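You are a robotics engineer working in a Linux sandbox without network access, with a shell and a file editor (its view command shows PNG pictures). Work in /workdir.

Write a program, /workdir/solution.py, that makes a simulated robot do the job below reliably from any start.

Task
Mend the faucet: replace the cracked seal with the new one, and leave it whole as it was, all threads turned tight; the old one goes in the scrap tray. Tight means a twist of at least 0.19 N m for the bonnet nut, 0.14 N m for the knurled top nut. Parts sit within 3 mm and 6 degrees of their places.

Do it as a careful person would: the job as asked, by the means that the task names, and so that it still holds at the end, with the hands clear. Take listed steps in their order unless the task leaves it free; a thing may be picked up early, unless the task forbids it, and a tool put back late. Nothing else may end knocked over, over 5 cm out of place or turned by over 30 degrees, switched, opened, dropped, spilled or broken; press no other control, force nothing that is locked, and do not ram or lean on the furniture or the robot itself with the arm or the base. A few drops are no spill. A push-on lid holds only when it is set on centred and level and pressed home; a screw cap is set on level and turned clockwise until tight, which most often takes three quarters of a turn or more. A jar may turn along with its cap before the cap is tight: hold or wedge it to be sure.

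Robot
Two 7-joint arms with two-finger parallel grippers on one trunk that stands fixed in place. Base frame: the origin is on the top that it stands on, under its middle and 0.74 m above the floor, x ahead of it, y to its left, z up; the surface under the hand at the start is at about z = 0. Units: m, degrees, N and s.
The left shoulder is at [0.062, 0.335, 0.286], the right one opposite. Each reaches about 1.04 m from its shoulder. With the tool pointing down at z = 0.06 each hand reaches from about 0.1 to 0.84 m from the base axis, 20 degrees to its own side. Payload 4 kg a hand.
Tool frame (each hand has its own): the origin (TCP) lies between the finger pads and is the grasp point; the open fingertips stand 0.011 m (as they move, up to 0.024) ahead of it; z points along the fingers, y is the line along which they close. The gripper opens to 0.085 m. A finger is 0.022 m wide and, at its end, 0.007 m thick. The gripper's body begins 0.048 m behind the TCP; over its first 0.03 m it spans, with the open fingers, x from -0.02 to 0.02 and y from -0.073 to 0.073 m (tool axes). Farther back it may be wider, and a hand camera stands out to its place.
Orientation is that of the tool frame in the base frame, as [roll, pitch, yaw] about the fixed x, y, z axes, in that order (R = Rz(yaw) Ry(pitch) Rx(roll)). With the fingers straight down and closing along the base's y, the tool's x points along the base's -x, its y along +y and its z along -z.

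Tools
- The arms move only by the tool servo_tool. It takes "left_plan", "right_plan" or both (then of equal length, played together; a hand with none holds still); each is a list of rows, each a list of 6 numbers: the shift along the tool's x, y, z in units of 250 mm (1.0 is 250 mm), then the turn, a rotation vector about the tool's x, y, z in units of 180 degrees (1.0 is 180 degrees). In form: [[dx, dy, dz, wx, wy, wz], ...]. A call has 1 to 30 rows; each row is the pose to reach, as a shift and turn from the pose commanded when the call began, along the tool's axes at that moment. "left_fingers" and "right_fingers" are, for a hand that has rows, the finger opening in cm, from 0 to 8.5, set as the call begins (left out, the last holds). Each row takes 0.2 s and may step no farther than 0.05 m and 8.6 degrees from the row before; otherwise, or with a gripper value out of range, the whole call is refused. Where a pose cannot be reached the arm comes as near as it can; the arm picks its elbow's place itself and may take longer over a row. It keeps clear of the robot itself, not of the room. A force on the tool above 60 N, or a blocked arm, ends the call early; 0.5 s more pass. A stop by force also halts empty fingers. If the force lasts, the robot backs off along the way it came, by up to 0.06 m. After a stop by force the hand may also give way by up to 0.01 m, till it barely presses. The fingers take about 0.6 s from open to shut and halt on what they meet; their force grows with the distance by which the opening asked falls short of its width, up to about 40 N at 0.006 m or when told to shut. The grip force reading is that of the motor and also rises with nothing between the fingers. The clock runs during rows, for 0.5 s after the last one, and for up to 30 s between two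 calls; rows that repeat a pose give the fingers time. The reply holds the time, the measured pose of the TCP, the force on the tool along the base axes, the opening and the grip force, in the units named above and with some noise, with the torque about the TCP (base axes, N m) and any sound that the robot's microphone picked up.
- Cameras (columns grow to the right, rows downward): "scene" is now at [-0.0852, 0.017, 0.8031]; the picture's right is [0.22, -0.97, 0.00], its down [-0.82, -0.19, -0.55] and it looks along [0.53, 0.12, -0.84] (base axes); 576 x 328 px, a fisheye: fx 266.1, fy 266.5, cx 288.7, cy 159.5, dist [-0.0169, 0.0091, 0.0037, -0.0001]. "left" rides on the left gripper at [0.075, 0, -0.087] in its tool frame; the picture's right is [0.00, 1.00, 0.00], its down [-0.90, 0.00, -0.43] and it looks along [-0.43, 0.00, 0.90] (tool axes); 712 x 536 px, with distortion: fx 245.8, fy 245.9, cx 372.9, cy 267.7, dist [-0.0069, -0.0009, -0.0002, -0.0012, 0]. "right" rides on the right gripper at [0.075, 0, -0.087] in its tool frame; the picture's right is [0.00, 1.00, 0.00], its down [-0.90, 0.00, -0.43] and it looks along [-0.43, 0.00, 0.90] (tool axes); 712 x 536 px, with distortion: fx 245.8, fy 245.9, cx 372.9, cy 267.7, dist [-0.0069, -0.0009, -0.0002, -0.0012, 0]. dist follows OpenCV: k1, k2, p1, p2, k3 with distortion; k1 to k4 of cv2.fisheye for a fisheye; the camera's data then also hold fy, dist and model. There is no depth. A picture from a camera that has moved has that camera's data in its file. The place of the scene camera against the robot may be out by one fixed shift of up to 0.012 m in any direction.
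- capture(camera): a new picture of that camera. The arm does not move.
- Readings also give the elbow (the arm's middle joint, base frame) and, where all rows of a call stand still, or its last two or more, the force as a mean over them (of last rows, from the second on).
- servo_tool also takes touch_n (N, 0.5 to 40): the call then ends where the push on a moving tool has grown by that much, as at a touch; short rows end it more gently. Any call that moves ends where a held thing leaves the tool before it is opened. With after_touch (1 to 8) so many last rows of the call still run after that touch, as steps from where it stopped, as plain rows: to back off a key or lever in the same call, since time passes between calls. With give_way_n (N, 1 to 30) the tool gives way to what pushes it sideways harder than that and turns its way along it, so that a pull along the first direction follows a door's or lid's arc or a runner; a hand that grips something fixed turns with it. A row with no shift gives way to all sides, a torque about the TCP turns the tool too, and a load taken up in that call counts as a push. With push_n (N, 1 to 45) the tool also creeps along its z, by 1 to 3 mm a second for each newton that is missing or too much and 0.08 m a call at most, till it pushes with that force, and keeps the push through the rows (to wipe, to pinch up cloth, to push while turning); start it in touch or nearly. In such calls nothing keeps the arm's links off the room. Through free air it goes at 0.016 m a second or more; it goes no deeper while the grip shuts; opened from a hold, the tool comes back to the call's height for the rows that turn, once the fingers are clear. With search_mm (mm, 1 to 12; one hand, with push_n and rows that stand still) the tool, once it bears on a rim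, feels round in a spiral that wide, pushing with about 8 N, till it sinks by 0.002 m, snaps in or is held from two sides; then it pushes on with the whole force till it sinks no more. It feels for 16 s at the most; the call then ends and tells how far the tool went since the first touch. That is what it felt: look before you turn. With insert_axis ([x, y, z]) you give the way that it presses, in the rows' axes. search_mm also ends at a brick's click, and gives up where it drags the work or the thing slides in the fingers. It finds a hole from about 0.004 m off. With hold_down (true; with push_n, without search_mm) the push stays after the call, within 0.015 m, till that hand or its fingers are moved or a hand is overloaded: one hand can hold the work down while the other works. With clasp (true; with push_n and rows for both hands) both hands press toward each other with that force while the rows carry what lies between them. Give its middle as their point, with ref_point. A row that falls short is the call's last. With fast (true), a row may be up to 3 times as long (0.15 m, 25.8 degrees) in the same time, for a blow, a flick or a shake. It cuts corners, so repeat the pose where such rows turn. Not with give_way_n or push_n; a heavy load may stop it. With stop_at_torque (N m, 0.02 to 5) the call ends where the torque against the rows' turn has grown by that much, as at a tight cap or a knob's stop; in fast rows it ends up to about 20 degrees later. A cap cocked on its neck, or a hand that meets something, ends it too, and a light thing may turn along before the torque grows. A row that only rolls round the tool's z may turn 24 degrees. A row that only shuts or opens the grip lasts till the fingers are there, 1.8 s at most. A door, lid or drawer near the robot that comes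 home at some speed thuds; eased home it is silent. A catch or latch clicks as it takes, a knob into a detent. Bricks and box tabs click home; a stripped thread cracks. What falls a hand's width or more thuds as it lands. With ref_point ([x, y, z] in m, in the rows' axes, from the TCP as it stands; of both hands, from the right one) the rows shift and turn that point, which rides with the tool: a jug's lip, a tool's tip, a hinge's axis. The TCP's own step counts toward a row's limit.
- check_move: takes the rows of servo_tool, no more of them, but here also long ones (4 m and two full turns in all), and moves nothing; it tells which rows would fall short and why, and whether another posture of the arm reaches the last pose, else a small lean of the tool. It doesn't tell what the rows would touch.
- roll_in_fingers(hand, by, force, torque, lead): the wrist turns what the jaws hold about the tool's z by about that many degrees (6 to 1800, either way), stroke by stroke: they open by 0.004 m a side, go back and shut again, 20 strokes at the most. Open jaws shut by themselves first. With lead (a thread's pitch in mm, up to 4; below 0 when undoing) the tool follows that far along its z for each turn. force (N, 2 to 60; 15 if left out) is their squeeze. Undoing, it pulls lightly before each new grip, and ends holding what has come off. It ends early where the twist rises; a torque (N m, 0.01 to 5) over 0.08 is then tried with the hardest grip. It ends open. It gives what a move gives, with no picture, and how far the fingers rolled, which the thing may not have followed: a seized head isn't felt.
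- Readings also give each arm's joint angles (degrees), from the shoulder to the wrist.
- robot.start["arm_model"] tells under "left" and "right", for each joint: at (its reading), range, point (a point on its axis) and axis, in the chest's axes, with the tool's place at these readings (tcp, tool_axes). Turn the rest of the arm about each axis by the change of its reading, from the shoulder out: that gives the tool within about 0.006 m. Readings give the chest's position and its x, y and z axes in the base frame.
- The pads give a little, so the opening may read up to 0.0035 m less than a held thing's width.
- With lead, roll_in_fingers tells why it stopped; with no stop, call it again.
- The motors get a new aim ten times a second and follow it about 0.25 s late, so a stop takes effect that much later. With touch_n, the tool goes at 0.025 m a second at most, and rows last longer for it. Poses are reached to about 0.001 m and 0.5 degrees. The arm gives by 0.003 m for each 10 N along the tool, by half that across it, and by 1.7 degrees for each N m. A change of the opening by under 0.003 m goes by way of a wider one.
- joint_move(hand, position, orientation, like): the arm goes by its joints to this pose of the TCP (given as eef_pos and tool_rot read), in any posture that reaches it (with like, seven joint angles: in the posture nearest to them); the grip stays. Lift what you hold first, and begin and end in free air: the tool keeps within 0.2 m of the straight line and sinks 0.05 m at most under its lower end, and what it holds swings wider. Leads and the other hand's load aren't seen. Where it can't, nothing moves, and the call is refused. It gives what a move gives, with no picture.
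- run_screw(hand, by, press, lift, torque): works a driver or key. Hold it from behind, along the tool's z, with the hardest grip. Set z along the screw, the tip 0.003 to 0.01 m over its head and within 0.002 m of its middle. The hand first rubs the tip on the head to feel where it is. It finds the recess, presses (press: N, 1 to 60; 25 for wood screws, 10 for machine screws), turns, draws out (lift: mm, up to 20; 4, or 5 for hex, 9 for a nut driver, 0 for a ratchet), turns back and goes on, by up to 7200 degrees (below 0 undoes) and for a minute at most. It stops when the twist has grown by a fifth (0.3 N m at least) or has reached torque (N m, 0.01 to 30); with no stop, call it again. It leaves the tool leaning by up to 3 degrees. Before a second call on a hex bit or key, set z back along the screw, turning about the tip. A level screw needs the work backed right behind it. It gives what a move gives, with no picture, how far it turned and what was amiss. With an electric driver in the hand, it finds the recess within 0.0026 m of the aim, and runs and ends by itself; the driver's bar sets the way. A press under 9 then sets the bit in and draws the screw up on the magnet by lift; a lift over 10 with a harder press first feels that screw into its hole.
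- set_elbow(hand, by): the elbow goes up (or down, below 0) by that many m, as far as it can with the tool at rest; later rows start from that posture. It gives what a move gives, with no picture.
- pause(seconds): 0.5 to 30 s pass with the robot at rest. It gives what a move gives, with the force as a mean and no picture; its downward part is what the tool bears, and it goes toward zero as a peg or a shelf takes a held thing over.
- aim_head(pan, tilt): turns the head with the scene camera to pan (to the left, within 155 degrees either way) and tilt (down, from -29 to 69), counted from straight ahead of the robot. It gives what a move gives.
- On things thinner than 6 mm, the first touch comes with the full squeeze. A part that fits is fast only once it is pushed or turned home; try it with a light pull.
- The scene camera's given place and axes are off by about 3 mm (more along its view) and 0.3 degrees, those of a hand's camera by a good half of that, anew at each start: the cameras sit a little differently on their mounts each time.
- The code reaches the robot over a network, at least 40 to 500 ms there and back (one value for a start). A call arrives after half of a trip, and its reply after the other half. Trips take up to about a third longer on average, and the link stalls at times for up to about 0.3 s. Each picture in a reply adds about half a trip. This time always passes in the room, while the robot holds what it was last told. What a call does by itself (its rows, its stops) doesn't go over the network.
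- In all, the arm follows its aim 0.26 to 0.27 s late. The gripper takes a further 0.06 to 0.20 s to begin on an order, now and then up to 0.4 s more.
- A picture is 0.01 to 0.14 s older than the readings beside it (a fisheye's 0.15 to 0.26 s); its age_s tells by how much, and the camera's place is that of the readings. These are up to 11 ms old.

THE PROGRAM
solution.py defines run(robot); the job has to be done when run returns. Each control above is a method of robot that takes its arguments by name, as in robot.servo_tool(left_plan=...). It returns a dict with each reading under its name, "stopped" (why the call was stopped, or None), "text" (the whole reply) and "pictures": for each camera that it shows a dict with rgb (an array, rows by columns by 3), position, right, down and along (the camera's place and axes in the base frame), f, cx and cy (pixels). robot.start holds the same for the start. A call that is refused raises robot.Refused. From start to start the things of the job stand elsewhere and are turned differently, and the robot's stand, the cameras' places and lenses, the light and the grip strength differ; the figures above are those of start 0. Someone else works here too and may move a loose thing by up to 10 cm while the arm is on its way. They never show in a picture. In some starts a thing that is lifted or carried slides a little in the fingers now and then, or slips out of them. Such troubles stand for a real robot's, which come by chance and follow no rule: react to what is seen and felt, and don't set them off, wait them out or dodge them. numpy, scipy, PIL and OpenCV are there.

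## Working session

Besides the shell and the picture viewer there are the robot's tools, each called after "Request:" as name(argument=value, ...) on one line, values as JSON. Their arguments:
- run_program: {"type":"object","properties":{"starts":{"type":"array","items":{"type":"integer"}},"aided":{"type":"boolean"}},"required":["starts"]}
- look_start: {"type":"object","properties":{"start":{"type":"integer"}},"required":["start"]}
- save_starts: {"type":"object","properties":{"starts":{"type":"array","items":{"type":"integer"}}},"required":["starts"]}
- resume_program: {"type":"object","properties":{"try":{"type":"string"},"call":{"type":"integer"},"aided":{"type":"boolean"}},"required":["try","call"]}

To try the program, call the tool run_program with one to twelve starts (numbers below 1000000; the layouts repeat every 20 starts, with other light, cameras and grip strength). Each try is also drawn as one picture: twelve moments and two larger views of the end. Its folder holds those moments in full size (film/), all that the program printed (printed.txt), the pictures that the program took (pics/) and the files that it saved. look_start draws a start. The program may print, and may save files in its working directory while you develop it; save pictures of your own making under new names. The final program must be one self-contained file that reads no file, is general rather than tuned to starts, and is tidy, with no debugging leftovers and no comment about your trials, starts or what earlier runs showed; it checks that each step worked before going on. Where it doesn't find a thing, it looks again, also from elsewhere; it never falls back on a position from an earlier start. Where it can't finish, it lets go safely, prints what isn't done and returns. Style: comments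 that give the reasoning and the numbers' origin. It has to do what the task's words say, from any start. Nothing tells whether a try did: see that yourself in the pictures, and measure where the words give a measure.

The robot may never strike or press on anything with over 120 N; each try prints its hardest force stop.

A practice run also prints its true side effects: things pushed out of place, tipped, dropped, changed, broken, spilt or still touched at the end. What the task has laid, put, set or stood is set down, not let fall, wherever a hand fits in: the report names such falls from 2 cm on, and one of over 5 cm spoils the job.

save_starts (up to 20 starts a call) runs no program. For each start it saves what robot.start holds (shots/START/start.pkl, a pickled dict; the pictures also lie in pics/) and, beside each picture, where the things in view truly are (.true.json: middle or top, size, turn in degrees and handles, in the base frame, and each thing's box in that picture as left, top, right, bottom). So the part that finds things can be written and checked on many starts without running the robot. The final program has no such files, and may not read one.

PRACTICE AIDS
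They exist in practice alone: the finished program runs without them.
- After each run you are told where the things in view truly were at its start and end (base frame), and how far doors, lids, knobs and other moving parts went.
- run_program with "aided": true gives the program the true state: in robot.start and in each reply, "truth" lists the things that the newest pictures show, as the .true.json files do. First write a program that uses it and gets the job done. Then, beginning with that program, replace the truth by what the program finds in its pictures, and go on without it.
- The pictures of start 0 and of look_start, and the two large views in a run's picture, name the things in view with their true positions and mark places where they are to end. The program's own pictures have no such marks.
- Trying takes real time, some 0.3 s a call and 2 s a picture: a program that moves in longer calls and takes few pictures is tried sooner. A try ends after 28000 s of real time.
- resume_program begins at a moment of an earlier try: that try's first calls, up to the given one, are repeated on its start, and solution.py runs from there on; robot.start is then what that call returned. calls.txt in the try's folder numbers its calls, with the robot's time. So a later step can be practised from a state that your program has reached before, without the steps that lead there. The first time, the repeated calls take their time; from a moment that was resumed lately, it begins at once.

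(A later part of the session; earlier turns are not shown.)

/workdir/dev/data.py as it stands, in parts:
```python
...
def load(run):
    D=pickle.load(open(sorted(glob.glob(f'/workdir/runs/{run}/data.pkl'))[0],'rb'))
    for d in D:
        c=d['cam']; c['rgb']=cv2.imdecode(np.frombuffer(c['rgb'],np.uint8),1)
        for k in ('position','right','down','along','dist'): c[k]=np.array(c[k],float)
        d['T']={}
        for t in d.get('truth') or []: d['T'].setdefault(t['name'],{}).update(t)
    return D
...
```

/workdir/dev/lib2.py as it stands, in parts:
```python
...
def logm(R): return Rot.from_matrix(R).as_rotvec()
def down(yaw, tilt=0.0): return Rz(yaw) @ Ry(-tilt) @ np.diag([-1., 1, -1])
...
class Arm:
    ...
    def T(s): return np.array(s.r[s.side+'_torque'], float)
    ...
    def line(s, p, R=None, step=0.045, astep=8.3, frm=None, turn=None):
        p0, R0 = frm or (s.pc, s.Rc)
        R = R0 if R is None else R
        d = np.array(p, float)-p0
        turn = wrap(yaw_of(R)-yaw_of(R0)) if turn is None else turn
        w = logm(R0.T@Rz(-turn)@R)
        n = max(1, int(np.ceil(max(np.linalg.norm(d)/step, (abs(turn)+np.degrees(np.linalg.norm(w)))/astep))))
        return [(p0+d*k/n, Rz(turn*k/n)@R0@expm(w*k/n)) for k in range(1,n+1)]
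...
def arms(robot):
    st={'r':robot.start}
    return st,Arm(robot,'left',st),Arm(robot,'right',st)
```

View /workdir/pics/m.png

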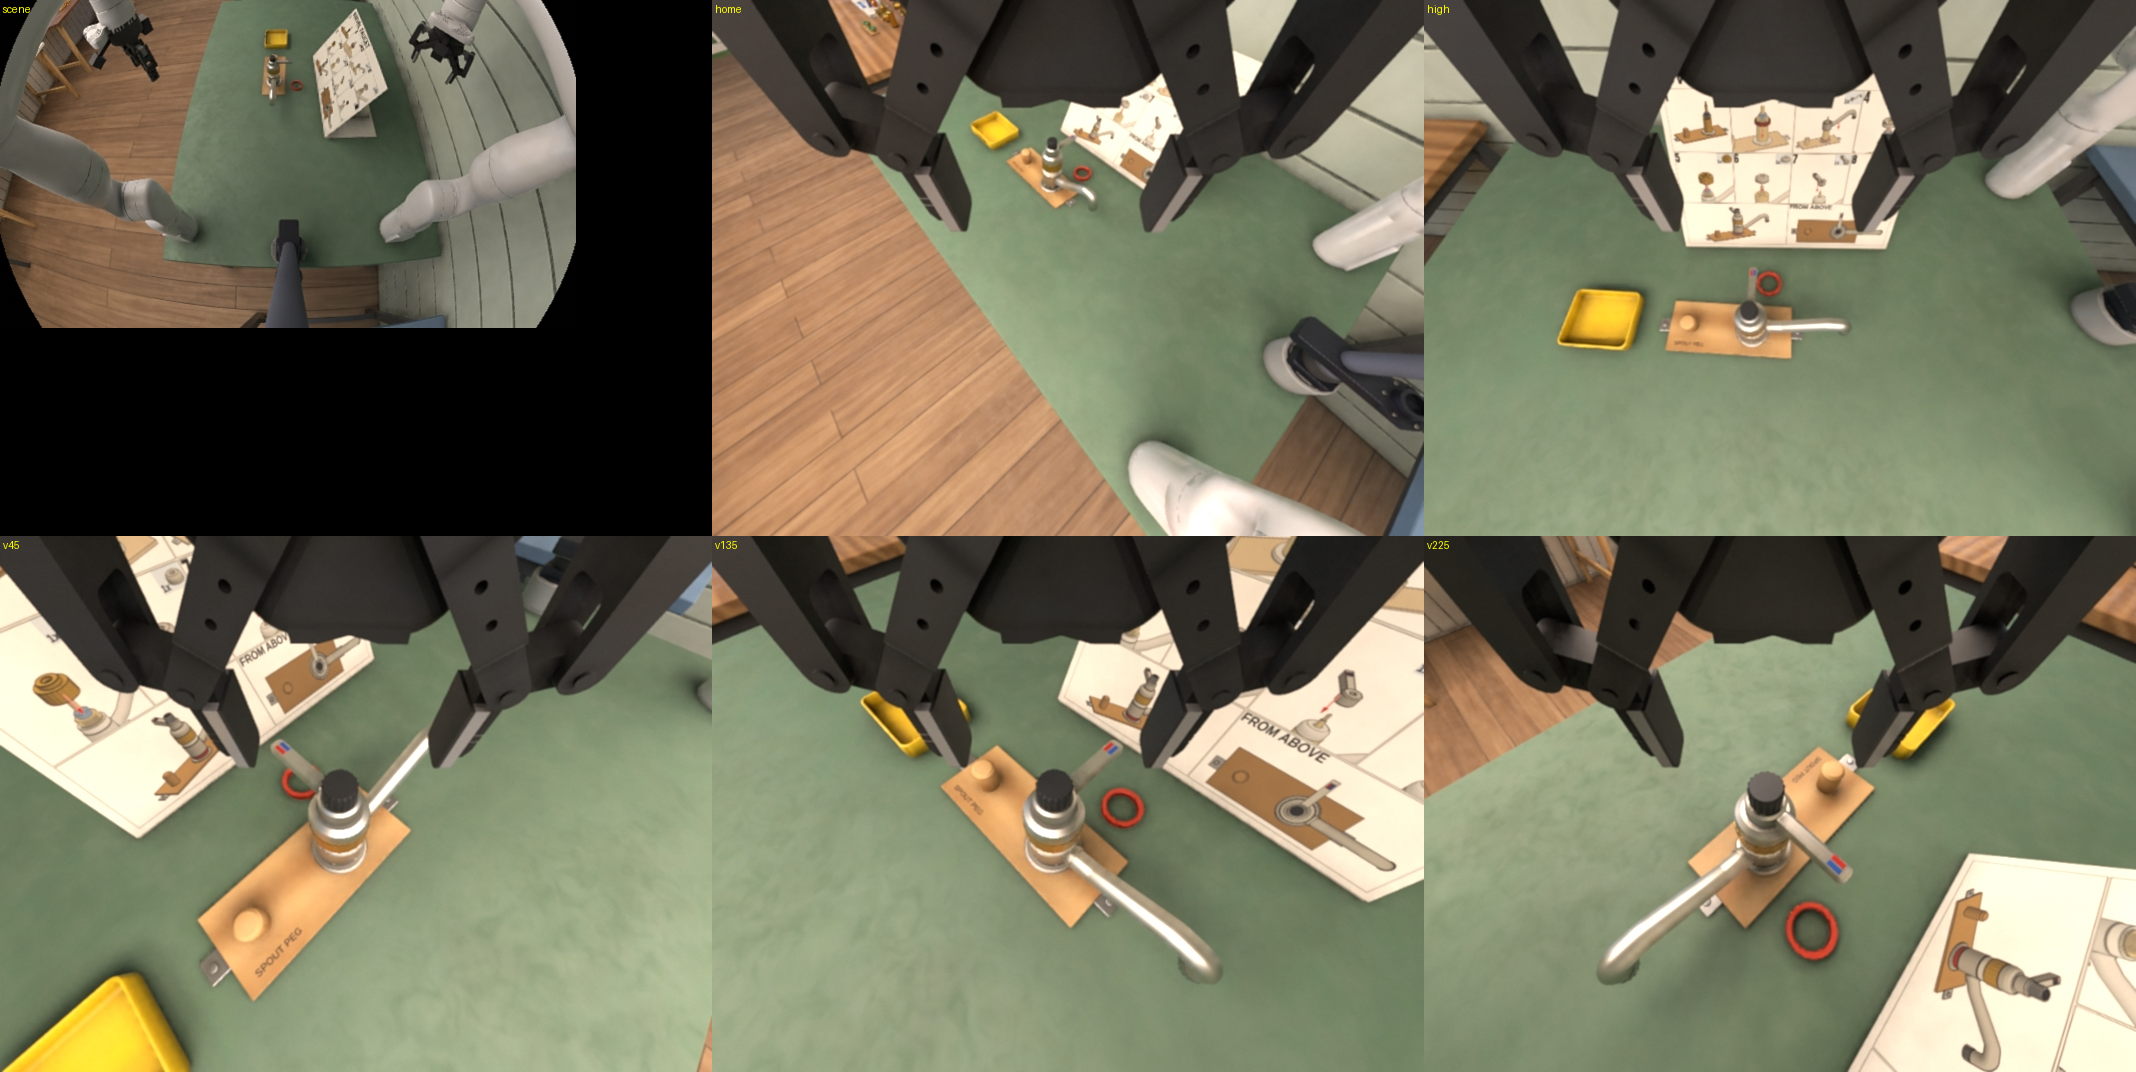

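```bash
cd /workdir/dev; cat > s2.py <<'E'
def run(robot):
    st,L,Rr=arms(robot)
    rng=np.random.default_rng(0); out=[]
    L.Rc=down(0)
    def to(p,R,tag,step=0.045,hold=0,**kw):
        ps=L.line(p,R,step); ps+=[ps[-1]]*hold
        rows=[[*map(float, L.Rc.T@(q-L.pc)/0.25), *map(float, logm(L.Rc.T@Q)/np.pi)] for q,Q in ps]
        st['r']=robot.servo_tool(left_plan=rows,**kw); L.pc,L.Rc=np.array(p),R
        out.append((tag,L.pc.copy(),L.Rc.copy(),L.p,L.R,L.J,st['r']['time_s']))
    P=np.array([0.5,0.15,0.2]); R=down(-90)
    to(P,R,'big')
    for size in (0,0.0003,0.001,0.003,0.01,0.04):
        for k in range(10):
            d=rng.normal(size=3); d*=size/np.linalg.norm(d)
            to(L.pc+d,R,f's{size}')
    for k in range(12): to(P+[0,0,0.03*(k%2)],R,'updown')
    for k in range(12): to(P+[0,0,0.03*(k%2)],R,'updown-slow',touch_n=5)
    for k in range(12): to(P+[0,0,0.03*(k%2)],R,'updown-hold',hold=4)
    for k in range(10): to(P,down(-90-60*(k%2)),'yaw'); to(P,L.Rc,'still')
    pickle.dump(out,open('acc.pkl','wb'))
E
cat lib2.py s2.py > ../solution.py
```

```text
(no output)
```

Request:
run_program(starts=[9], aided=true)

```text
start 9: the program ran to its end; ended at 129 s after 117 calls; force stops 0; side effects: none; picture: runs/013_start9/film.png
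truly, at the start (base frame, m): new seal middle [0.287, 0.17, 0.005], turned -154.0 degrees; swivel spout middle [0.381, 0.06, 0.055], turned -180.0 degrees; glide ring middle [0.449, 0.06, 0.059], turned -180.0 degrees; dome trim middle [0.45, 0.06, 0.094], turned 180.0 degrees; faucet lever middle [0.45, 0.03, 0.111], turned 180.0 degrees; bonnet nut middle [0.45, 0.06, 0.079], turned -180.0 degrees; knurled top nut middle [0.45, 0.06, 0.129], turned -180.0 degrees; cracked seal middle [0.45, 0.06, 0.014], turned 180.0 degrees; scrap tray top [0.72, 0.06, 0.004], turned -180.0 degrees; faucet leaflet middle [0.557, -0.343, 0.133], turned 176.0 degrees
truly, at the end (base frame, m): new seal middle [0.287, 0.17, 0.005], turned -154.0 degrees; swivel spout middle [0.381, 0.06, 0.055], turned -180.0 degrees; glide ring middle [0.449, 0.06, 0.059], turned -180.0 degrees; dome trim middle [0.45, 0.06, 0.094], turned 180.0 degrees; faucet lever middle [0.45, 0.03, 0.111], turned 180.0 degrees; bonnet nut middle [0.45, 0.06, 0.079], turned -180.0 degrees; knurled top nut middle [0.45, 0.06, 0.129], turned -180.0 degrees; cracked seal middle [0.45, 0.06, 0.014], turned 180.0 degrees; scrap tray top [0.72, 0.06, 0.004], turned -180.0 degrees; scrap tray middle [0.72, 0.06, 0.013], turned -180.0 degrees; faucet leaflet middle [0.557, -0.343, 0.133], turned 176.0 degrees
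```

```bash
cd /workdir/dev; python3 - <<'E'
exec(open('lib2.py').read())
import glob
out=pickle.load(open(sorted(glob.glob('../runs/*/acc.pkl'))[-1],'rb'))
from collections import defaultdict
g=defaultdict(list)
for tag,pc,Rc,p,R,J,t in out: g[tag].append(np.r_[(p-pc)*1000,np.degrees(logm(R@Rc.T))])
np.set_printoptions(precision=2,suppress=True,linewidth=200)
for k,v in g.items():
    v=np.array(v); print(k,'mean',v.mean(0),'sd',v.std(0))
for k in ('s0','s0.0003','s0.003','updown','updown-slow','yaw','still'): print(k); print(np.array(g[k]).T[:3])
E
```

```text
big mean [-15.1   14.7   20.3   -0.08  -0.21  11.  ] sd [0. 0. 0. 0. 0. 0.]
s0 mean [-15.4   14.8   20.8    0.03  -0.3   11.  ] sd [0. 0. 0. 0. 0. 0.]
s0.0003 mean [-15.76  13.74  21.04   0.03  -0.3   11.06] sd [0.39 0.64 0.3  0.   0.   0.05]
s0.001 mean [-16.39  13.44  21.06   0.04  -0.32  11.06] sd [0.55 0.29 0.41 0.03 0.04 0.05]
s0.003 mean [-16.28  11.87  20.95   0.08  -0.32  11.05] sd [0.69 0.75 0.28 0.05 0.04 0.05]
s0.01 mean [-18.68   9.58  21.17   0.07  -0.33  11.07] sd [1.28 1.4  0.44 0.08 0.06 0.05]
s0.04 mean [-22.6    2.57  21.56   0.06  -0.19  11.07] sd [3.9  4.04 0.78 0.11 0.17 0.05]
updown mean [-18.32  12.78  12.41  -0.05  -0.13  11.2 ] sd [0.76 0.89 2.13 0.13 0.07 0.17]
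updown-slow mean [-17.75  11.88  11.75  -0.15  -0.22  11.53] sd [0.38 0.57 0.87 0.04 0.   0.05]
updown-hold mean [-18.35  14.08  12.03  -0.17  -0.22  11.5 ] sd [0.83 0.89 0.47 0.03 0.   0.  ]
yaw mean [-18.54  12.63  11.12  -0.27  -0.28  63.89] sd [ 0.36  0.35  0.45  0.16  0.18 17.46]
still mean [-18.57  12.78  11.28  -0.24  -0.32  63.87] sd [ 0.29  0.3   0.32  0.14  0.13 17.46]
s0
[[-15.4 -15.4 -15.4 -15.4 -15.4 -15.4 -15.4 -15.4 -15.4 -15.4]
 [ 14.8  14.8  14.8  14.8  14.8  14.8  14.8  14.8  14.8  14.8]
 [ 20.8  20.8  20.8  20.8  20.8  20.8  20.8  20.8  20.8  20.8]]
s0.0003
[[-15.11 -15.35 -16.36 -16.24 -15.49 -15.56 -15.8  -15.53 -16.06 -16.1 ]
 [ 14.86  14.77  14.4   13.36  13.71  13.43  13.26  13.26  13.07  13.31]
 [ 20.85  20.69  21.66  21.48  21.23  20.99  20.94  20.8   20.81  20.94]]
s0.003
[[-17.08 -17.07 -17.1  -16.85 -16.09 -15.48 -15.42 -15.57 -15.56 -16.61]
 [ 13.54  12.26  12.45  10.91  11.82  11.17  11.37  11.31  11.51  12.34]
 [ 21.35  21.05  20.59  20.63  21.05  20.68  21.42  21.11  20.88  20.71]]
updown
[[-16.7 -17.5 -19.  -18.8 -18.5 -19.7 -18.6 -18.4 -17.7 -18.8 -17.8 -18.3]
 [ 12.3  11.3  13.5  14.   14.1  13.4  12.6  11.4  13.3  12.1  13.   12.3]
 [ 18.8   9.8  11.3  12.2  11.   11.9  11.3  12.4  12.   13.5  11.8  12.9]]
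updown-slow
[[-17.3 -17.5 -17.9 -18.  -17.4 -17.7 -17.4 -17.5 -18.1 -17.7 -17.8 -18.7]
 [ 12.8  12.3  11.1  12.1  12.2  11.5  11.1  11.2  11.4  12.   12.1  12.7]
 [ 11.8  11.4  11.5  13.3  13.3  12.7  11.5  11.4  11.6  10.8  10.4  11.3]]
yaw
[[-17.7 -18.7 -18.3 -18.5 -19.  -18.4 -18.6 -18.5 -19.  -18.7]
 [ 13.3  12.6  12.9  12.5  12.6  12.1  12.5  12.8  12.9  12.1]
 [ 11.5  11.3  10.8  10.5  10.5  11.8  11.3  11.7  11.   10.8]]
still
[[-17.9 -18.7 -18.3 -18.5 -18.8 -18.9 -18.7 -18.6 -18.9 -18.4]
 [ 13.6  12.7  12.9  12.7  12.6  12.4  12.7  12.8  12.8  12.6]
 [ 11.8  11.5  10.8  11.3  11.3  11.   11.3  11.8  11.   11. ]]
```

```bash
cd /workdir/dev; python3 - <<'E'
exec(open('lib2.py').read())
import glob
out=pickle.load(open(sorted(glob.glob('../runs/*/acc.pkl'))[-1],'rb'))
np.set_printoptions(precision=2,suppress=True,linewidth=200)
E=[];tags=[]
for a,b in zip(out[:-1],out[1:]):
    d=a[2].T@(b[1]-a[1]); E.append(((b[3]-a[3])-a[4]@d)*1000); tags.append(b[0])
E=np.array(E); tags=np.array(tags)
for k in dict.fromkeys(tags):
    v=E[tags==k]; print(k,'rms inc',np.sqrt((v**2).mean(0)))
m=np.isin(tags,['s0.0003','s0.001','s0.003','s0.01'])
v=E[m]; print('lag1',[(np.corrcoef(v[:-1,i],v[1:,i])[0,1]).round(2) for i in range(3)])
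print(np.cumsum(v,0).T)
print(out[0][5],out[0][6]); print([round(o[6]-p[6],1) for p,o in zip(out[:-1],out[1:])])
E
cat ../runs/013_start9/calls.txt | head -5 | cut -c1-300
```

```text
s0 rms inc [0.09 0.03 0.16]
s0.0003 rms inc [0.46 0.4  0.34]
s0.001 rms inc [0.51 0.32 0.45]
s0.003 rms inc [0.37 0.64 0.37]
s0.01 rms inc [0.55 0.46 0.67]
s0.04 rms inc [0.97 0.99 1.01]
updown rms inc [0.9  1.14 2.86]
updown-slow rms inc [0.48 0.6  0.82]
updown-hold rms inc [0.84 0.74 0.65]
yaw rms inc [0.41 0.48 0.53]
still rms inc [0.21 0.23 0.46]
lag1 [np.float64(-0.16), np.float64(-0.38), np.float64(-0.39)]
[[ 0.27  0.06 -0.96 -0.87 -0.09 -0.12 -0.32 -0.06 -0.57 -0.65 -0.55  0.29 -0.81 -0.97 -1.27 -1.4  -1.53 -1.12 -1.02 -0.44 -0.99 -0.89 -1.16 -0.78 -0.47 -0.15 -0.05 -0.34 -0.54 -1.25 -1.73 -1.1
  -1.12 -1.26 -0.87  0.15 -0.32 -0.14 -0.75  0.05]
 [ 0.11 -0.02 -0.35 -1.43 -1.13 -1.4  -1.61 -1.56 -1.69 -1.49 -0.81 -1.16 -1.1  -1.24 -1.15 -1.54 -1.42 -1.14 -0.79 -0.57 -0.66 -1.6  -1.5  -2.58 -1.63 -1.85 -1.09 -1.42 -1.47 -0.87 -1.54 -1.13
  -1.31 -0.62 -1.29 -1.52 -1.01 -1.44 -1.65 -1.53]
 [ 0.05 -0.11  0.86  0.68  0.43  0.19  0.14 -0.    0.01  0.14  0.53  0.83  0.43 -0.06  0.2  -0.33 -0.43  0.3   0.83  0.38  0.56  0.27 -0.2  -0.14  0.28 -0.07  0.68  0.37  0.14 -0.04 -0.13  0.43
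   0.75  0.01  1.28  0.55  0.73  0.46  0.84 -0.24]]
[-13.4, 78.0, -118.5, 90.7, 76.3, 117.5, 175.2] 3.5
[0.8, 0.7, 0.8, 0.8, 0.8, 0.8, 0.8, 0.8, 0.7, 0.8, 0.9, 0.8, 0.8, 0.8, 0.7, 0.8, 0.8, 0.8, 0.8, 0.8, 0.8, 0.7, 0.8, 0.8, 0.8, 0.8, 0.9, 0.8, 0.9, 0.8, 0.8, 0.8, 0.8, 0.8, 0.7, 0.8, 0.8, 0.8, 0.8, 0.8, 0.7, 0.8, 0.8, 0.8, 0.8, 0.8, 0.8, 0.7, 0.8, 0.8, 0.8, 0.9, 0.8, 0.8, 0.8, 0.8, 0.8, 0.7, 0.8, 0.8, 1.2, 0.8, 0.8, 0.8, 0.7, 0.8, 0.8, 0.8, 0.8, 0.8, 0.7, 1.0, 1.8, 1.8, 1.7, 1.8, 1.8, 1.9, 1.8, 1.8, 1.8, 1.8, 1.7, 1.8, 1.6, 1.6, 1.6, 1.6, 1.5, 1.6, 1.6, 1.6, 1.6, 1.6, 1.6, 1.6, 0.7, 0.8, 0.8, 0.8, 2.2, 0.8, 2.3, 0.8, 2.3, 0.8, 2.3, 0.8, 2.2, 0.8, 2.4, 0.7, 2.2, 0.8, 2.4, 0.7]
1 3.5 s servo_tool
2 4.3 s servo_tool
3 5.0 s servo_tool
4 5.8 s servo_tool
5 6.6 s servo_tool
```

```bash
mkdir -p /workdir/src; cd /workdir/src; cat > a_core.py <<'E'
"""Mend the faucet: take it apart, swap the cracked seal for the new one, build it up again."""
from dataclasses import dataclass

import cv2
import numpy as np
from scipy import ndimage, optimize
from scipy.spatial.transform import Rotation

UP = np.array([0.0, 0.0, 1.0])


class Trouble(Exception):
    """Something that the program cannot put right."""


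class Dropped(Exception):
    """The part in the hand has left it."""


# ---------------------------------------------------------------- geometry

def expm(w):
    return Rotation.from_rotvec(w).as_matrix()


def logm(R):
    return Rotation.from_matrix(R).as_rotvec()


def rot_z(angle):
    return expm([0, 0, np.radians(angle)])


def rot_y(angle):
    return expm([0, np.radians(angle), 0])


def wrap(angle):
    return (angle + 180) % 360 - 180


def bearing(v):
    return np.degrees(np.arctan2(v[1], v[0]))


def at_height(p, z):
    return np.array([p[0], p[1], z])


def pointing(yaw, tilt=0.0):
    """Tool axes for fingers that point down. The hand's camera looks along `yaw`.
    A tilt swings the fingers toward that yaw and so lowers the camera; below 0 it raises it."""
    return rot_z(yaw) @ rot_y(-tilt) @ np.diag([-1.0, 1.0, -1.0])


def yaw_of(R):
    return np.degrees(np.arctan2(-R[0, 1], R[1, 1]))


def tip_ahead(width):
    """How far the fingertips stand ahead of the TCP. They ride on links of 57 mm,
    which gives the stated 11 mm when open and 24 mm when nearly shut."""
    return np.sqrt(0.0571 ** 2 - (width / 2 - 0.005) ** 2) - 0.0321


def straight(start, p, R=None, step=0.045, turn=None):
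    """Poses in even steps, each within a row's limits (0.05 m, 8.6 degrees)."""
    p0, R0 = start
    R = R0 if R is None else R
    turn = wrap(yaw_of(R) - yaw_of(R0)) if turn is None else turn
    lean = logm(R0.T @ rot_z(-turn) @ R)
    angle = abs(turn) + np.degrees(np.linalg.norm(lean))
    n = int(max(1, np.ceil(np.linalg.norm(p - p0) / step), np.ceil(angle / 8.3)))
    return [(p0 + (p - p0) * t, rot_z(turn * t) @ R0 @ expm(lean * t)) for t in np.arange(1, n + 1) / n]


def rolled(start, angle):
    """Poses that only roll about the tool's z; such a row may turn 24 degrees."""
    n = int(max(1, np.ceil(abs(angle) / 23.5)))
    return [(start[0], start[1] @ rot_z(angle * t)) for t in np.arange(1, n + 1) / n]


# ---------------------------------------------------------------- the arm

class Chain:
    """The arm's joints, from robot.start["arm_model"], to foresee which poses it reaches."""

    def __init__(self, start, side):
        model = start["arm_model"][side]
        chest, origin = np.array(start["chest axes"]).T, np.array(start["chest position"])
        self.rest, self.limits = np.radians(model["at"]), np.array(model["range"], float)
        self.points = np.array(model["point"]) @ chest.T + origin
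        self.axes = np.array(model["axis"]) @ chest.T
        self.axes /= np.linalg.norm(self.axes, axis=1)[:, None]
        self.tcp = chest @ model["tcp"] + origin
        self.tool = Rotation.from_matrix(chest @ np.array(model["tool_axes"]).T).as_matrix()
        self.shoulder = self.points[1]

    def forward(self, q):
        R, t, points, axes = np.eye(3), np.zeros(3), [], []
        for point, axis, turn in zip(self.points, self.axes, expm(self.axes * (q - self.rest)[:, None])):
            points.append(R @ point + t)
            axes.append(R @ axis)
            t, R = t + R @ (point - turn @ point), R @ turn
        return R @ self.tcp + t, R @ self.tool, np.array(points), np.array(axes)

    def follow(self, joints, poses):
        """The joint angles after these poses, by least joint motion, and whether the last is reached."""
        q = np.radians(joints)
        for p, R in poses:
            for _ in range(10):
                tcp, tool, points, axes = self.forward(q)
                error = np.r_[p - tcp, 0.3 * logm(R @ tool.T)]
                if np.linalg.norm(error) < 0.002:
                    break
                J = np.vstack([np.cross(axes, tcp - points).T, 0.3 * axes.T])
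                q = q + J.T @ np.linalg.solve(J @ J.T + 3e-4 * np.eye(6), error)
        return np.degrees(q), np.linalg.norm(error) < 0.003


# Each move ends about 0.5 mm and 0.15 degrees (one sigma) off its aim.
WOBBLE = np.diag([0.0005 ** 2] * 3 + [np.radians(0.15) ** 2] * 3)


class Arm:
    """Moves one hand to poses given in the base frame.

    servo_tool counts rows from the commanded pose, which is not reported. It is carried
    along here as `aim`, and a Kalman filter ties it to the readings whenever the hand is free.
    """

    def __init__(self, robot, side):
        self.robot, self.side = robot, side
        self.chain = Chain(robot.start, side)
        self.note(robot.start)
        self.aim, self.doubt = (self.pos, self.rot), WOBBLE.copy()

    def note(self, reply):
        def reading(name):
            return np.array(reply[f"{self.side}_{name}"], float)
        self.pos, self.force, self.torque = reading("eef_pos"), reading("wrist_force"), reading("torque")
        self.rot = Rotation.from_euler("xyz", reading("tool_rot"), degrees=True).as_matrix()
        self.width, self.joints = float(reading("width")), reading("joint angles")

    def call(self, poses, fingers, bound, options):
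        p0, R0 = self.aim
        rows = [[*map(float, R0.T @ (p - p0) / 0.25), *map(float, logm(R0.T @ R) / np.pi)] for p, R in poses]
        options = {**options, f"{self.side}_plan": rows}
        if fingers is not None:
            options[f"{self.side}_fingers"] = round(100 * fingers, 2)
        reply = self.robot.servo_tool(**options)
        self.note(reply)
        stop = reply["stopped"] or ("out of reach" if "out of reach" in reply["text"] else None)
        p, R = poses[-1]
        shift = p - p0
        if stop and "row's line" in stop and np.linalg.norm(shift) > 1e-4:
            # After a touch the command stays on the path, as far along as the tool got.
            along = shift / np.linalg.norm(shift)
            p, R = min(poses, key=lambda pose: np.linalg.norm(pose[0] - self.pos))
            self.aim = (p + along * ((self.pos - p) @ along), R)
            self.doubt[:3, :3] += np.outer(along, along) * 0.001 ** 2
            return stop
        if stop:
            self.aim, self.doubt = (self.pos, self.rot), WOBBLE.copy()
            return stop
        spread = np.eye(6)
        spread[:3, 3:] = -np.cross(np.eye(3), shift)
        self.doubt = spread @ self.doubt @ spread.T + WOBBLE * (0.02 + np.linalg.norm(shift))
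        if not bound and np.linalg.norm(self.force) < 3.2:
            error = np.r_[self.pos - p, logm(self.rot @ R.T)]
            if np.linalg.norm(error[:3]) > 0.003 or np.linalg.norm(error[3:]) > np.radians(1):
                self.doubt += 4 * np.diag(error ** 2)
            gain = self.doubt @ np.linalg.inv(self.doubt + WOBBLE)
            fix, self.doubt = gain @ error, self.doubt - gain @ self.doubt
            p, R = p + fix[:3], expm(fix[3:]) @ R
        self.aim = (p, R)
        return None

    def play(self, poses, fingers=None, rest=1, bound=False, **options):
        """Runs the poses, then `rest` still rows. Returns why it stopped early, or None.
        `bound` says that the hand holds something fixed, which pulls it off its aim."""
        poses = poses + poses[-1:] * rest
        stop = self.call(poses[:30], fingers, bound or len(poses) > 30, options)
        if stop or len(poses) <= 30:
            return stop
        return self.play(poses[30:], None, 0, bound, **options)

    def move(self, p, R=None, step=0.045, **options):
        return self.play(straight(self.aim, p, R, step), **options)

    def rise(self, z, **options):
        return self.move(at_height(self.aim[0], z), **options)

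    def grip(self, opening):
        self.play([self.aim], opening, rest=0, bound=True)

    def route(self, p, yaw, tilt=0.0):
        """Poses that lead to this one, and the joint angles there (None if it is out of reach)."""
        p0, R0 = self.aim
        turn, R = wrap(yaw - yaw_of(R0)), pointing(yaw, tilt)
        if abs(turn) < 45:
            poses = straight(self.aim, p, R)
            joints, reached = self.chain.follow(self.joints, poses[2::3] + poses[-1:])
            if abs(joints[6]) < 170:
                return poses, joints if reached else None
        # Stand the hand upright, let it swing with the arm, which leaves the wrist's last joint
        # as it is, and roll at the goal, whichever way round stays inside that joint's range.
        swing = wrap(bearing(p - self.chain.shoulder) - bearing(p0 - self.chain.shoulder))
        poses = straight(self.aim, p0, pointing(yaw_of(R0)))
        poses += straight(poses[-1], p, pointing(yaw_of(R0) + swing))
        lean = straight((p, pointing(yaw)), p, R)
        joints, _ = self.chain.follow(self.joints, poses[2::3] + poses[-1:])
        before = joints[6]
        roll = wrap(swing - turn)
        joints[6] += roll
        joints, reached = self.chain.follow(joints, lean)
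        roll += wrap(joints[6]) - joints[6]
        joints[6] = wrap(joints[6])
        # Leaning turns that joint too, so the upright roll may have to stop short of its end.
        first = np.clip(before + roll, -168, 168) - before
        poses += rolled(poses[-1], first)
        return poses + straight(poses[-1], p, R), joints if reached else None

    def margin(self, poses):
        """By how many degrees the joints stay inside their ranges at these (p, yaw, tilt)."""
        joints, least = self.route(*poses[0])[1], 180.0
        for p, yaw, tilt in poses:
            if joints is not None:
                joints, reached = self.chain.follow(joints, [(p, pointing(yaw, tilt))])
            if joints is None or not reached:
                return -180.0
            room = np.minimum(joints - self.chain.limits[:, 0], self.chain.limits[:, 1] - joints)
            # The elbow is also kept from being stretched out, where the arm loses precision.
            least = min(least, room[[1, 3, 5, 6]].min(), abs(joints[3]) - 10)
        return least

    def travel(self, p, yaw, tilt=0.0, **options):
        return self.play(self.route(p, yaw, tilt)[0], **options)

    def lift_elbow(self):
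        self.note(self.robot.set_elbow(hand=self.side, by=0.3))
E
cat > b_plan.py <<'E'


# ---------------------------------------------------------------- the faucet

@dataclass(eq=False)
class Part:
    """A part's measures in m, taken from pictures and by touch. Its foot is the middle of its underside."""
    name: str
    radius: float
    height: float
    seat: float               # height of the foot when it sits on the faucet
    entry: float              # height of the foot where its hole has to find a close fit
    bite: float               # how far above the foot the pads end
    tilt: float = 0.0         # of the hand, which has to lean where the post would meet its palm
    pitch: float = 0.0        # of its thread
    twist: float = 0.0        # N m to which it is turned tight
    least_twist: float = 0.0  # N m that the task asks for
    spot: np.ndarray = None   # its foot while it lies on the table
    heading: float = 0.0      # for the lever: where its arm points there

    @property
    def opening(self):
        return 2 * self.radius + 0.017


LEAN = 38.0          # lets the palm pass the stem, and keeps the camera off the table
CARRY = 0.19         # TCP height at which anything held clears the faucet's top (0.137)
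THREAD_TURNS = 6     # both nuts
PEG = -0.11          # the spout's peg, along the board from the post
PEG_TOP = 0.039
BOARD_TOP = 0.006
TRAY_SIZE = np.array([0.12, 0.10])
TRAY_TOP, TRAY_FLOOR = 0.026, 0.004
TUBE_GRIP = np.array([0.052, 0.0, 0.036])  # TCP from the spout's foot: near its centre of mass
TUBE_WIDTH = 0.0187
SPOUT_PARKED = -120.0  # turn of the spout on its peg: clear of post, tray and the leaning hand
SPOUT_SAG = 8.0        # it hangs on the peg by that much


def make_parts():
    return {
        "top nut": Part("top nut", 0.012, 0.017, 0.120, 0.128, 0.0023, 0, 0.001, 0.27, 0.14),
        "lever": Part("lever", 0.012, 0.017, 0.103, 0.115, 0.002),
        "dome": Part("dome", 0.024, 0.017, 0.086, 0.093, 0.002),
        "bonnet": Part("bonnet nut", 0.025, 0.028, 0.0645, 0.076, 0.004, 0, 0.0015, 0.38, 0.19),
        "ring": Part("glide ring", 0.0235, 0.011, 0.053, 0.075, 0.003, LEAN),
        "spout": Part("spout", 0.024, 0.034, 0.019, 0.075, 0.0),
        "old seal": Part("cracked seal", 0.024, 0.010, 0.009, 0.075, 0.002, LEAN),
        "new seal": Part("new seal", 0.024, 0.010, 0.009, 0.075, 0.002, LEAN),
    }


def grasp_point(part, foot, yaw, tilt):
    """The TCP at which the pads' lowest point lies on the part's axis, just above its foot."""
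    lowest = np.array([0.011 * np.sign(tilt), 0, tip_ahead(2 * part.radius)])
    return foot + part.bite * UP - pointing(yaw, tilt) @ lowest


def hand_points(opening):
    """Points all over the hand in the tool frame, from its stated measures, rounded up."""
    half, points = opening / 2, []
    boxes = [((-0.011, 0.011), (half, half + 0.009), (-0.015, tip_ahead(opening))),   # pad
             ((-0.02, 0.02), (half, half + 0.03), (-0.048, -0.018)),                  # its links
             ((-0.025, 0.025), (0, 0.073), (-0.078, -0.048)),                         # palm
             ((-0.045, 0.045), (0, 0.055), (-0.2, -0.085)),                           # wrist
             ((0.045, 0.105), (0, 0.045), (-0.125, -0.075))]                          # camera
    for box in boxes:
        ticks = [np.linspace(low, high, int(np.ceil((high - low) / 0.016)) + 1) for low, high in box]
        points.append(np.stack(np.meshgrid(*ticks), -1).reshape(-1, 3))
    points = np.vstack(points)
    return np.vstack([points, points * [1, -1, 1]])


def posts(a, b, radius, height):
    """A row of upright cylinders (x, y, radius, height) from a to b; all obstacles are made of these."""
    n = int(np.linalg.norm(b - a) / max(radius, 0.008)) + 2
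    return [(*p[:2], radius, height) for p in np.linspace(a, b, n)]


def clearance(points, obstacles):
    """The least gap between these points and the obstacles, beside or above them."""
    o = np.array(obstacles)
    middle = points.mean(0)
    o = o[np.hypot(*(o[:, :2] - middle[:2]).T) < 0.25 + o[:, 2]]
    if not len(o):
        return 1.0
    beside = np.hypot(points[:, None, 0] - o[:, 0], points[:, None, 1] - o[:, 1]) - o[:, 2]
    return np.maximum(beside, points[:, None, 2] - o[:, 3]).min()


class Bench:
    """What is known of the table and the things on it."""

    def __init__(self):
        self.parts = make_parts()
        self.axis = self.heading = None       # the faucet's post, and where the spout points
        self.tray = self.tray_heading = None
        self.outline = None                   # of the table top
        self.others = []                      # obstacles that are not part of the job
        self.spout_on_peg = False

    def place(self, ahead, aside=0.0, z=0.0):
        """A point counted from the post: ahead along the spout, aside along the lever."""
        return self.axis + rot_z(self.heading) @ [ahead, aside, z]

    def spout_room(self, on_peg):
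        foot = self.place(PEG if on_peg else 0)
        way = rot_z(self.heading + SPOUT_PARKED * on_peg)[:, 0]
        top = 0.07 if on_peg else 0.095
        return [(*foot[:2], 0.028, 0.055)] + posts(foot, foot + 0.145 * way, 0.013, top)

    def obstacles(self, without=None):
        found = list(self.others) + self.spout_room(self.spout_on_peg)
        found += [(*self.axis[:2], 0.026, 0.137), (*self.place(PEG)[:2], 0.014, PEG_TOP)]
        for aside in (-0.03, 0, 0.03):
            found += posts(self.place(-0.145, aside), self.place(0.072, aside), 0.016, BOARD_TOP + 0.002)
        if self.parts["lever"].spot is None:
            found += posts(self.axis, self.place(0, 0.065), 0.01, 0.122)
        corners = [self.tray + rot_z(self.tray_heading) @ [*(TRAY_SIZE / 2 - 0.003) * s, 0]
                   for s in ((1, 1), (1, -1), (-1, -1), (-1, 1), (1, 1))]
        for a, b in zip(corners, corners[1:]):
            found += posts(a, b, 0.004, TRAY_TOP)
        for part in self.parts.values():
            if part.spot is not None and part is not without:
                found.append((*part.spot[:2], part.radius + 0.002, part.height))
                if part.name == "lever":
                    found += posts(part.spot, part.spot + 0.066 * rot_z(part.heading)[:, 0], 0.009, part.height)
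        return found

    def kept_free(self):
        """Room that later steps need: for the spout, the leaning hand, and round the new seal."""
        room = self.spout_room(False) + self.spout_room(True) + [(*self.tray[:2], 0.08, 1)]
        room += posts(self.axis, self.place(0, -0.14), 0.04, 1)
        seal = self.parts["new seal"].spot
        return room + ([] if seal is None else [(*seal[:2], 0.045, 1)])

    def free_spots(self, part):
        """Places on the table with room round them, nearest to the faucet first."""
        taken = np.array(self.obstacles(part) + self.kept_free())
        ticks = np.arange(-0.36, 0.37, 0.015)
        spots = np.array([self.place(a, b) for a in ticks for b in ticks])
        gap = (np.linalg.norm(spots[:, None, :2] - taken[:, :2], axis=2) - taken[:, 2]).min(1)
        inside = np.array([cv2.pointPolygonTest(self.outline, tuple(map(float, s[:2])), True) for s in spots])
        good = (gap > part.radius + 0.028) & (inside > 0.07)
        cost = np.linalg.norm(spots - self.axis, axis=1) + np.maximum(0, 0.13 - inside)
        return spots[good][np.argsort(cost[good])]
E
cd /workdir; python3 - <<'E'
import pickle
s=pickle.load(open('shots/0/start.pkl','rb')); print(s['arm_model']['left']); print(s['text'][-900:])
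E
grep -h "more\]\|do[0-9]\]\|\[on\]\|dome on\|lever on" runs/010*/printed.txt runs/011*/printed.txt | sed 's/ e=\[[^]]*\]//; s/ rot=\[[^]]*\]//' | cut -c1-170
```

```text
{'at': [23.01, 0.88, -7.04, 91.89, 0.11, 87.24, 149.92], 'range': [[-175.0, 175.0], [-126.0, 126.0], [-175.0, 175.0], [2.0, 145.0], [-175.0, 175.0], [-117.0, 117.0], [-175.0, 175.0]], 'point': [[0.06, 0.33, -0.1283], [0.0621, 0.3349, 0.0], [0.0676, 0.3396, 0.2104], [0.0673, 0.3328, 0.4208], [0.2443, 0.223, 0.4108], [0.3358, 0.1699, 0.4057], [0.3357, 0.1697, 0.2382]], 'axis': [[0.0, 0.0, -1.0], [0.3909, 0.9204, 0.0], [0.0141, -0.006, 0.9999], [0.5008, 0.8656, -0.0019], [0.8645, -0.5003, -0.048], [0.5008, 0.8655, 0.0], [0.0, 0.0, -1.0]], 'slides': [False, False, False, False, False, False, False], 'tcp': [0.3357, 0.1697, 0.0962], 'tool_axes': [[-1.0, -0.0004, 0.0], [-0.0004, 1.0, 0.0], [0.0, 0.0, -1.0]]}
time_s: 0.0
left_eef_pos: [0.3359, 0.17, 0.3819]
left_tool_rot: [-180.0, 0.0, 180.0]
left_wrist_force: [0.0, 0.2, 0.1]
left_torque: [0.02, 0.01, -0.01]
left_width: 0.0852
left_grasp_force: 0.0
left_joint angles: [23.0, 0.9, -7.0, 91.9, 0.1, 87.2, 149.9]
left_elbow: [0.0665, 0.3359, 0.7076]
right_eef_pos: [0.4461, -0.1123, 0.331]
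right_tool_rot: [-180.0, 0.0, 180.0]
right_wrist_force: [-0.7, 0.2, -0.3]
right_torque: [0.01, 0.0, 0.01]
right_width: 0.0853
right_grasp_force: 0.1
right_joint angles: [10.1, 20.7, -28.3, 79.2, 9.7, 82.5, 141.9]
right_elbow: [0.2031, -0.3109, 0.6815]
chest position: [0.0002, 0.0001, 0.2858]
chest axes: [[1.0, 0.0004, 0.0], [-0.0004, 1.0, 0.0], [0.0, 0.0, 1.0]]
head pan, tilt: [12.8, 56.8]
[on] t=468.4 p=[0.5003, 0.0659, 0.0806] F=[0.2, 0.8, 2.2] T=[0.03, -0.03, 0.04] w=0.0468 J7=-39.1 row 1: TOUCH
[on] t=485.5 p=[0.5002, 0.0596, 0.099] F=[-1.0, -0.3, 0.3] T=[-0.01, -0.03, 0.01] w=0.0499 J7=-104.9 row 1: TOUCH
[do0] t=492.7 p=[0.5005, 0.0598, 0.0974] F=[2.5, 1.6, 1.8] T=[-0.2, 0.14, 0.05] w=0.0499 J7=143.5 
[do1] t=505.9 p=[0.5006, 0.0596, 0.0948] F=[1.2, 0.3, -0.6] T=[-0.09, 0.0, 0.01] w=0.0498 J7=146.0 
[do2] t=518.0 p=[0.5001, 0.0602, 0.0946] F=[2.8, 1.4, 0.7] T=[0.06, -0.05, -0.06] w=0.0502 J7=146.6 
[do3] t=530.0 p=[0.4998, 0.0604, 0.0933] F=[-0.8, 0.3, 3.0] T=[-0.13, 0.09, 0.0] w=0.05 J7=145.3 
[do4] t=542.1 p=[0.5, 0.0602, 0.0913] F=[-1.7, -1.0, -0.5] T=[-0.03, 0.03, 0.04] w=0.0499 J7=142.6 
[do5] t=553.7 p=[0.5, 0.0603, 0.0902] F=[-1.6, 0.4, 0.0] T=[0.3, -0.17, -0.06] w=0.0503 J7=143.1 
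[do6] t=563.4 p=[0.4999, 0.0601, 0.0895] F=[0.6, -0.2, 0.6] T=[-0.03, 0.04, -0.18] w=0.0495 J7=24.9 row 11: the torque grew by the amount asked; the commanded pose is now
[more] t=566.6 p=[0.4998, 0.0602, 0.0895] F=[1.4, -3.5, -0.5] T=[0.01, 0.01, 0.18] w=0.0495 J7=25.9 
[more] t=568.1 p=[0.4998, 0.0602, 0.0895] F=[1.6, -1.8, -0.4] T=[0.0, 0.0, 0.21] w=0.0495 J7=27.6 
[more] t=569.6 p=[0.4996, 0.0607, 0.0898] F=[0.1, 0.0, 0.5] T=[0.01, 0.0, 0.21] w=0.0495 J7=29.3 
[more] t=571.0 p=[0.4996, 0.0607, 0.0898] F=[-0.3, -0.9, 0.5] T=[-0.01, 0.0, 0.26] w=0.0495 J7=30.6 
[more] t=572.5 p=[0.4996, 0.0608, 0.0898] F=[0.4, 1.1, -0.1] T=[-0.02, 0.0, 0.13] w=0.0491 J7=32.7 
[more] t=579.0 p=[0.5004, 0.0597, 0.0902] F=[-1.4, 0.0, 2.4] T=[0.03, -0.01, 0.36] w=0.0493 J7=23.5 
[more] t=580.5 p=[0.5004, 0.0597, 0.0902] F=[-0.9, 0.7, 2.2] T=[-0.02, 0.01, 0.32] w=0.0493 J7=26.9 
[more] t=582.0 p=[0.5004, 0.0595, 0.0901] F=[-0.8, -0.8, 2.0] T=[0.03, -0.05, 0.78] w=0.0493 J7=29.6 
[dome on] t=597.4 p=[0.5018, 0.0594, 0.1161] F=[0.9, -0.2, 0.9] T=[-0.04, -0.02, -0.01] w=0.048 J7=46.3 row 1: TOUCH
[lever on] t=612.9 p=[0.5003, 0.0606, 0.1286] F=[-0.9, 3.0, 0.6] T=[0.02, -0.02, 0.0] w=0.0231 J7=46.1 row 1: TOUCH
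[on] t=636.1 p=[0.5002, 0.0595, 0.153] F=[0.6, 0.4, 0.1] T=[-0.01, 0.0, -0.01] w=0.0239 J7=-121.5 row 1: TOUCH
[do0] t=642.3 p=[0.5005, 0.0596, 0.1519] F=[-1.3, 3.6, 1.6] T=[0.12, -0.16, -0.04] w=0.0239 J7=145.7 
[do1] t=654.9 p=[0.5003, 0.0598, 0.1509] F=[0.5, 1.6, 1.1] T=[0.03, -0.05, 0.05] w=0.0236 J7=146.2 
[do2] t=667.1 p=[0.5003, 0.0598, 0.1507] F=[1.8, -0.5, 1.9] T=[0.0, 0.0, -0.01] w=0.0237 J7=146.2 
[do3] t=679.1 p=[0.5, 0.0601, 0.1491] F=[-1.0, 0.4, 1.5] T=[0.05, 0.04, 0.03] w=0.0239 J7=145.6 
[do4] t=691.1 p=[0.5001, 0.0601, 0.1488] F=[1.8, 1.2, 1.4] T=[0.03, -0.04, 0.03] w=0.0236 J7=143.4 
[do5] t=703.1 p=[0.5004, 0.0599, 0.1472] F=[3.0, 0.5, 0.0] T=[-0.04, -0.03, -0.02] w=0.0237 J7=146.7 
[do6] t=713.0 p=[0.5003, 0.0597, 0.147] F=[0.4, -1.0, 0.7] T=[0.0, -0.09, -0.13] w=0.0238 J7=25.6 row 11: the torque grew by the amount asked; the commanded pose is now t
[more] t=714.7 p=[0.5002, 0.0597, 0.147] F=[-1.0, 0.0, 0.0] T=[0.0, 0.0, 0.1] w=0.0238 J7=28.9 
[more] t=716.2 p=[0.5001, 0.0597, 0.147] F=[0.0, 0.3, 0.5] T=[0.02, 0.02, 0.12] w=0.0238 J7=32.3 
[more] t=717.7 p=[0.5, 0.06, 0.147] F=[0.0, -2.9, 0.2] T=[-0.06, -0.02, 0.15] w=0.0238 J7=35.5 
[more] t=719.2 p=[0.5, 0.0602, 0.147] F=[-0.3, 0.0, 1.3] T=[0.02, -0.03, 0.21] w=0.0238 J7=38.7 
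[more] t=720.9 p=[0.5001, 0.0601, 0.1469] F=[-0.9, -1.5, -0.1] T=[0.03, 0.01, 0.21] w=0.0238 J7=42.3 
[more] t=722.3 p=[0.5001, 0.0602, 0.1469] F=[-0.9, -0.2, 1.3] T=[-0.04, -0.03, 0.21] w=0.0238 J7=45.8 
[more] t=723.8 p=[0.5001, 0.0602, 0.1469] F=[-0.1, 0.4, 0.3] T=[-0.02, -0.06, 0.19] w=0.0238 J7=49.0 
[more] t=725.3 p=[0.5, 0.0601, 0.1469] F=[-0.3, -0.8, -0.4] T=[0.0, 0.0, 0.23] w=0.0238 J7=52.2 
[more] t=727.0 p=[0.5, 0.0602, 0.147] F=[-0.2, 0.3, 0.3] T=[0.04, 0.0, 0.29] w=0.0238 J7=55.7 
[more] t=728.4 p=[0.5, 0.0602, 0.147] F=[-0.3, 0.3, 0.3] T=[0.01, 0.01, 0.31] w=0.0238 J7=59.2 
[more] t=729.9 p=[0.4999, 0.0599, 0.147] F=[-0.9, -0.5, -0.3] T=[-0.03, -0.08, 0.37] w=0.0238 J7=62.3 
[more] t=731.4 p=[0.5001, 0.0606, 0.147] F=[0.9, 0.8, 1.1] T=[-0.03, -0.04, 0.39] w=0.0238 J7=65.8 
[more] t=733.1 p=[0.4998, 0.0598, 0.1469] F=[-0.5, 1.0, 0.2] T=[-0.01, -0.01, 0.36] w=0.0242 J7=69.2 
[more] t=734.5 p=[0.4997, 0.0598, 0.1469] F=[-0.3, 0.2, -0.1] T=[0.01, 0.01, 0.35] w=0.0242 J7=72.7 
```

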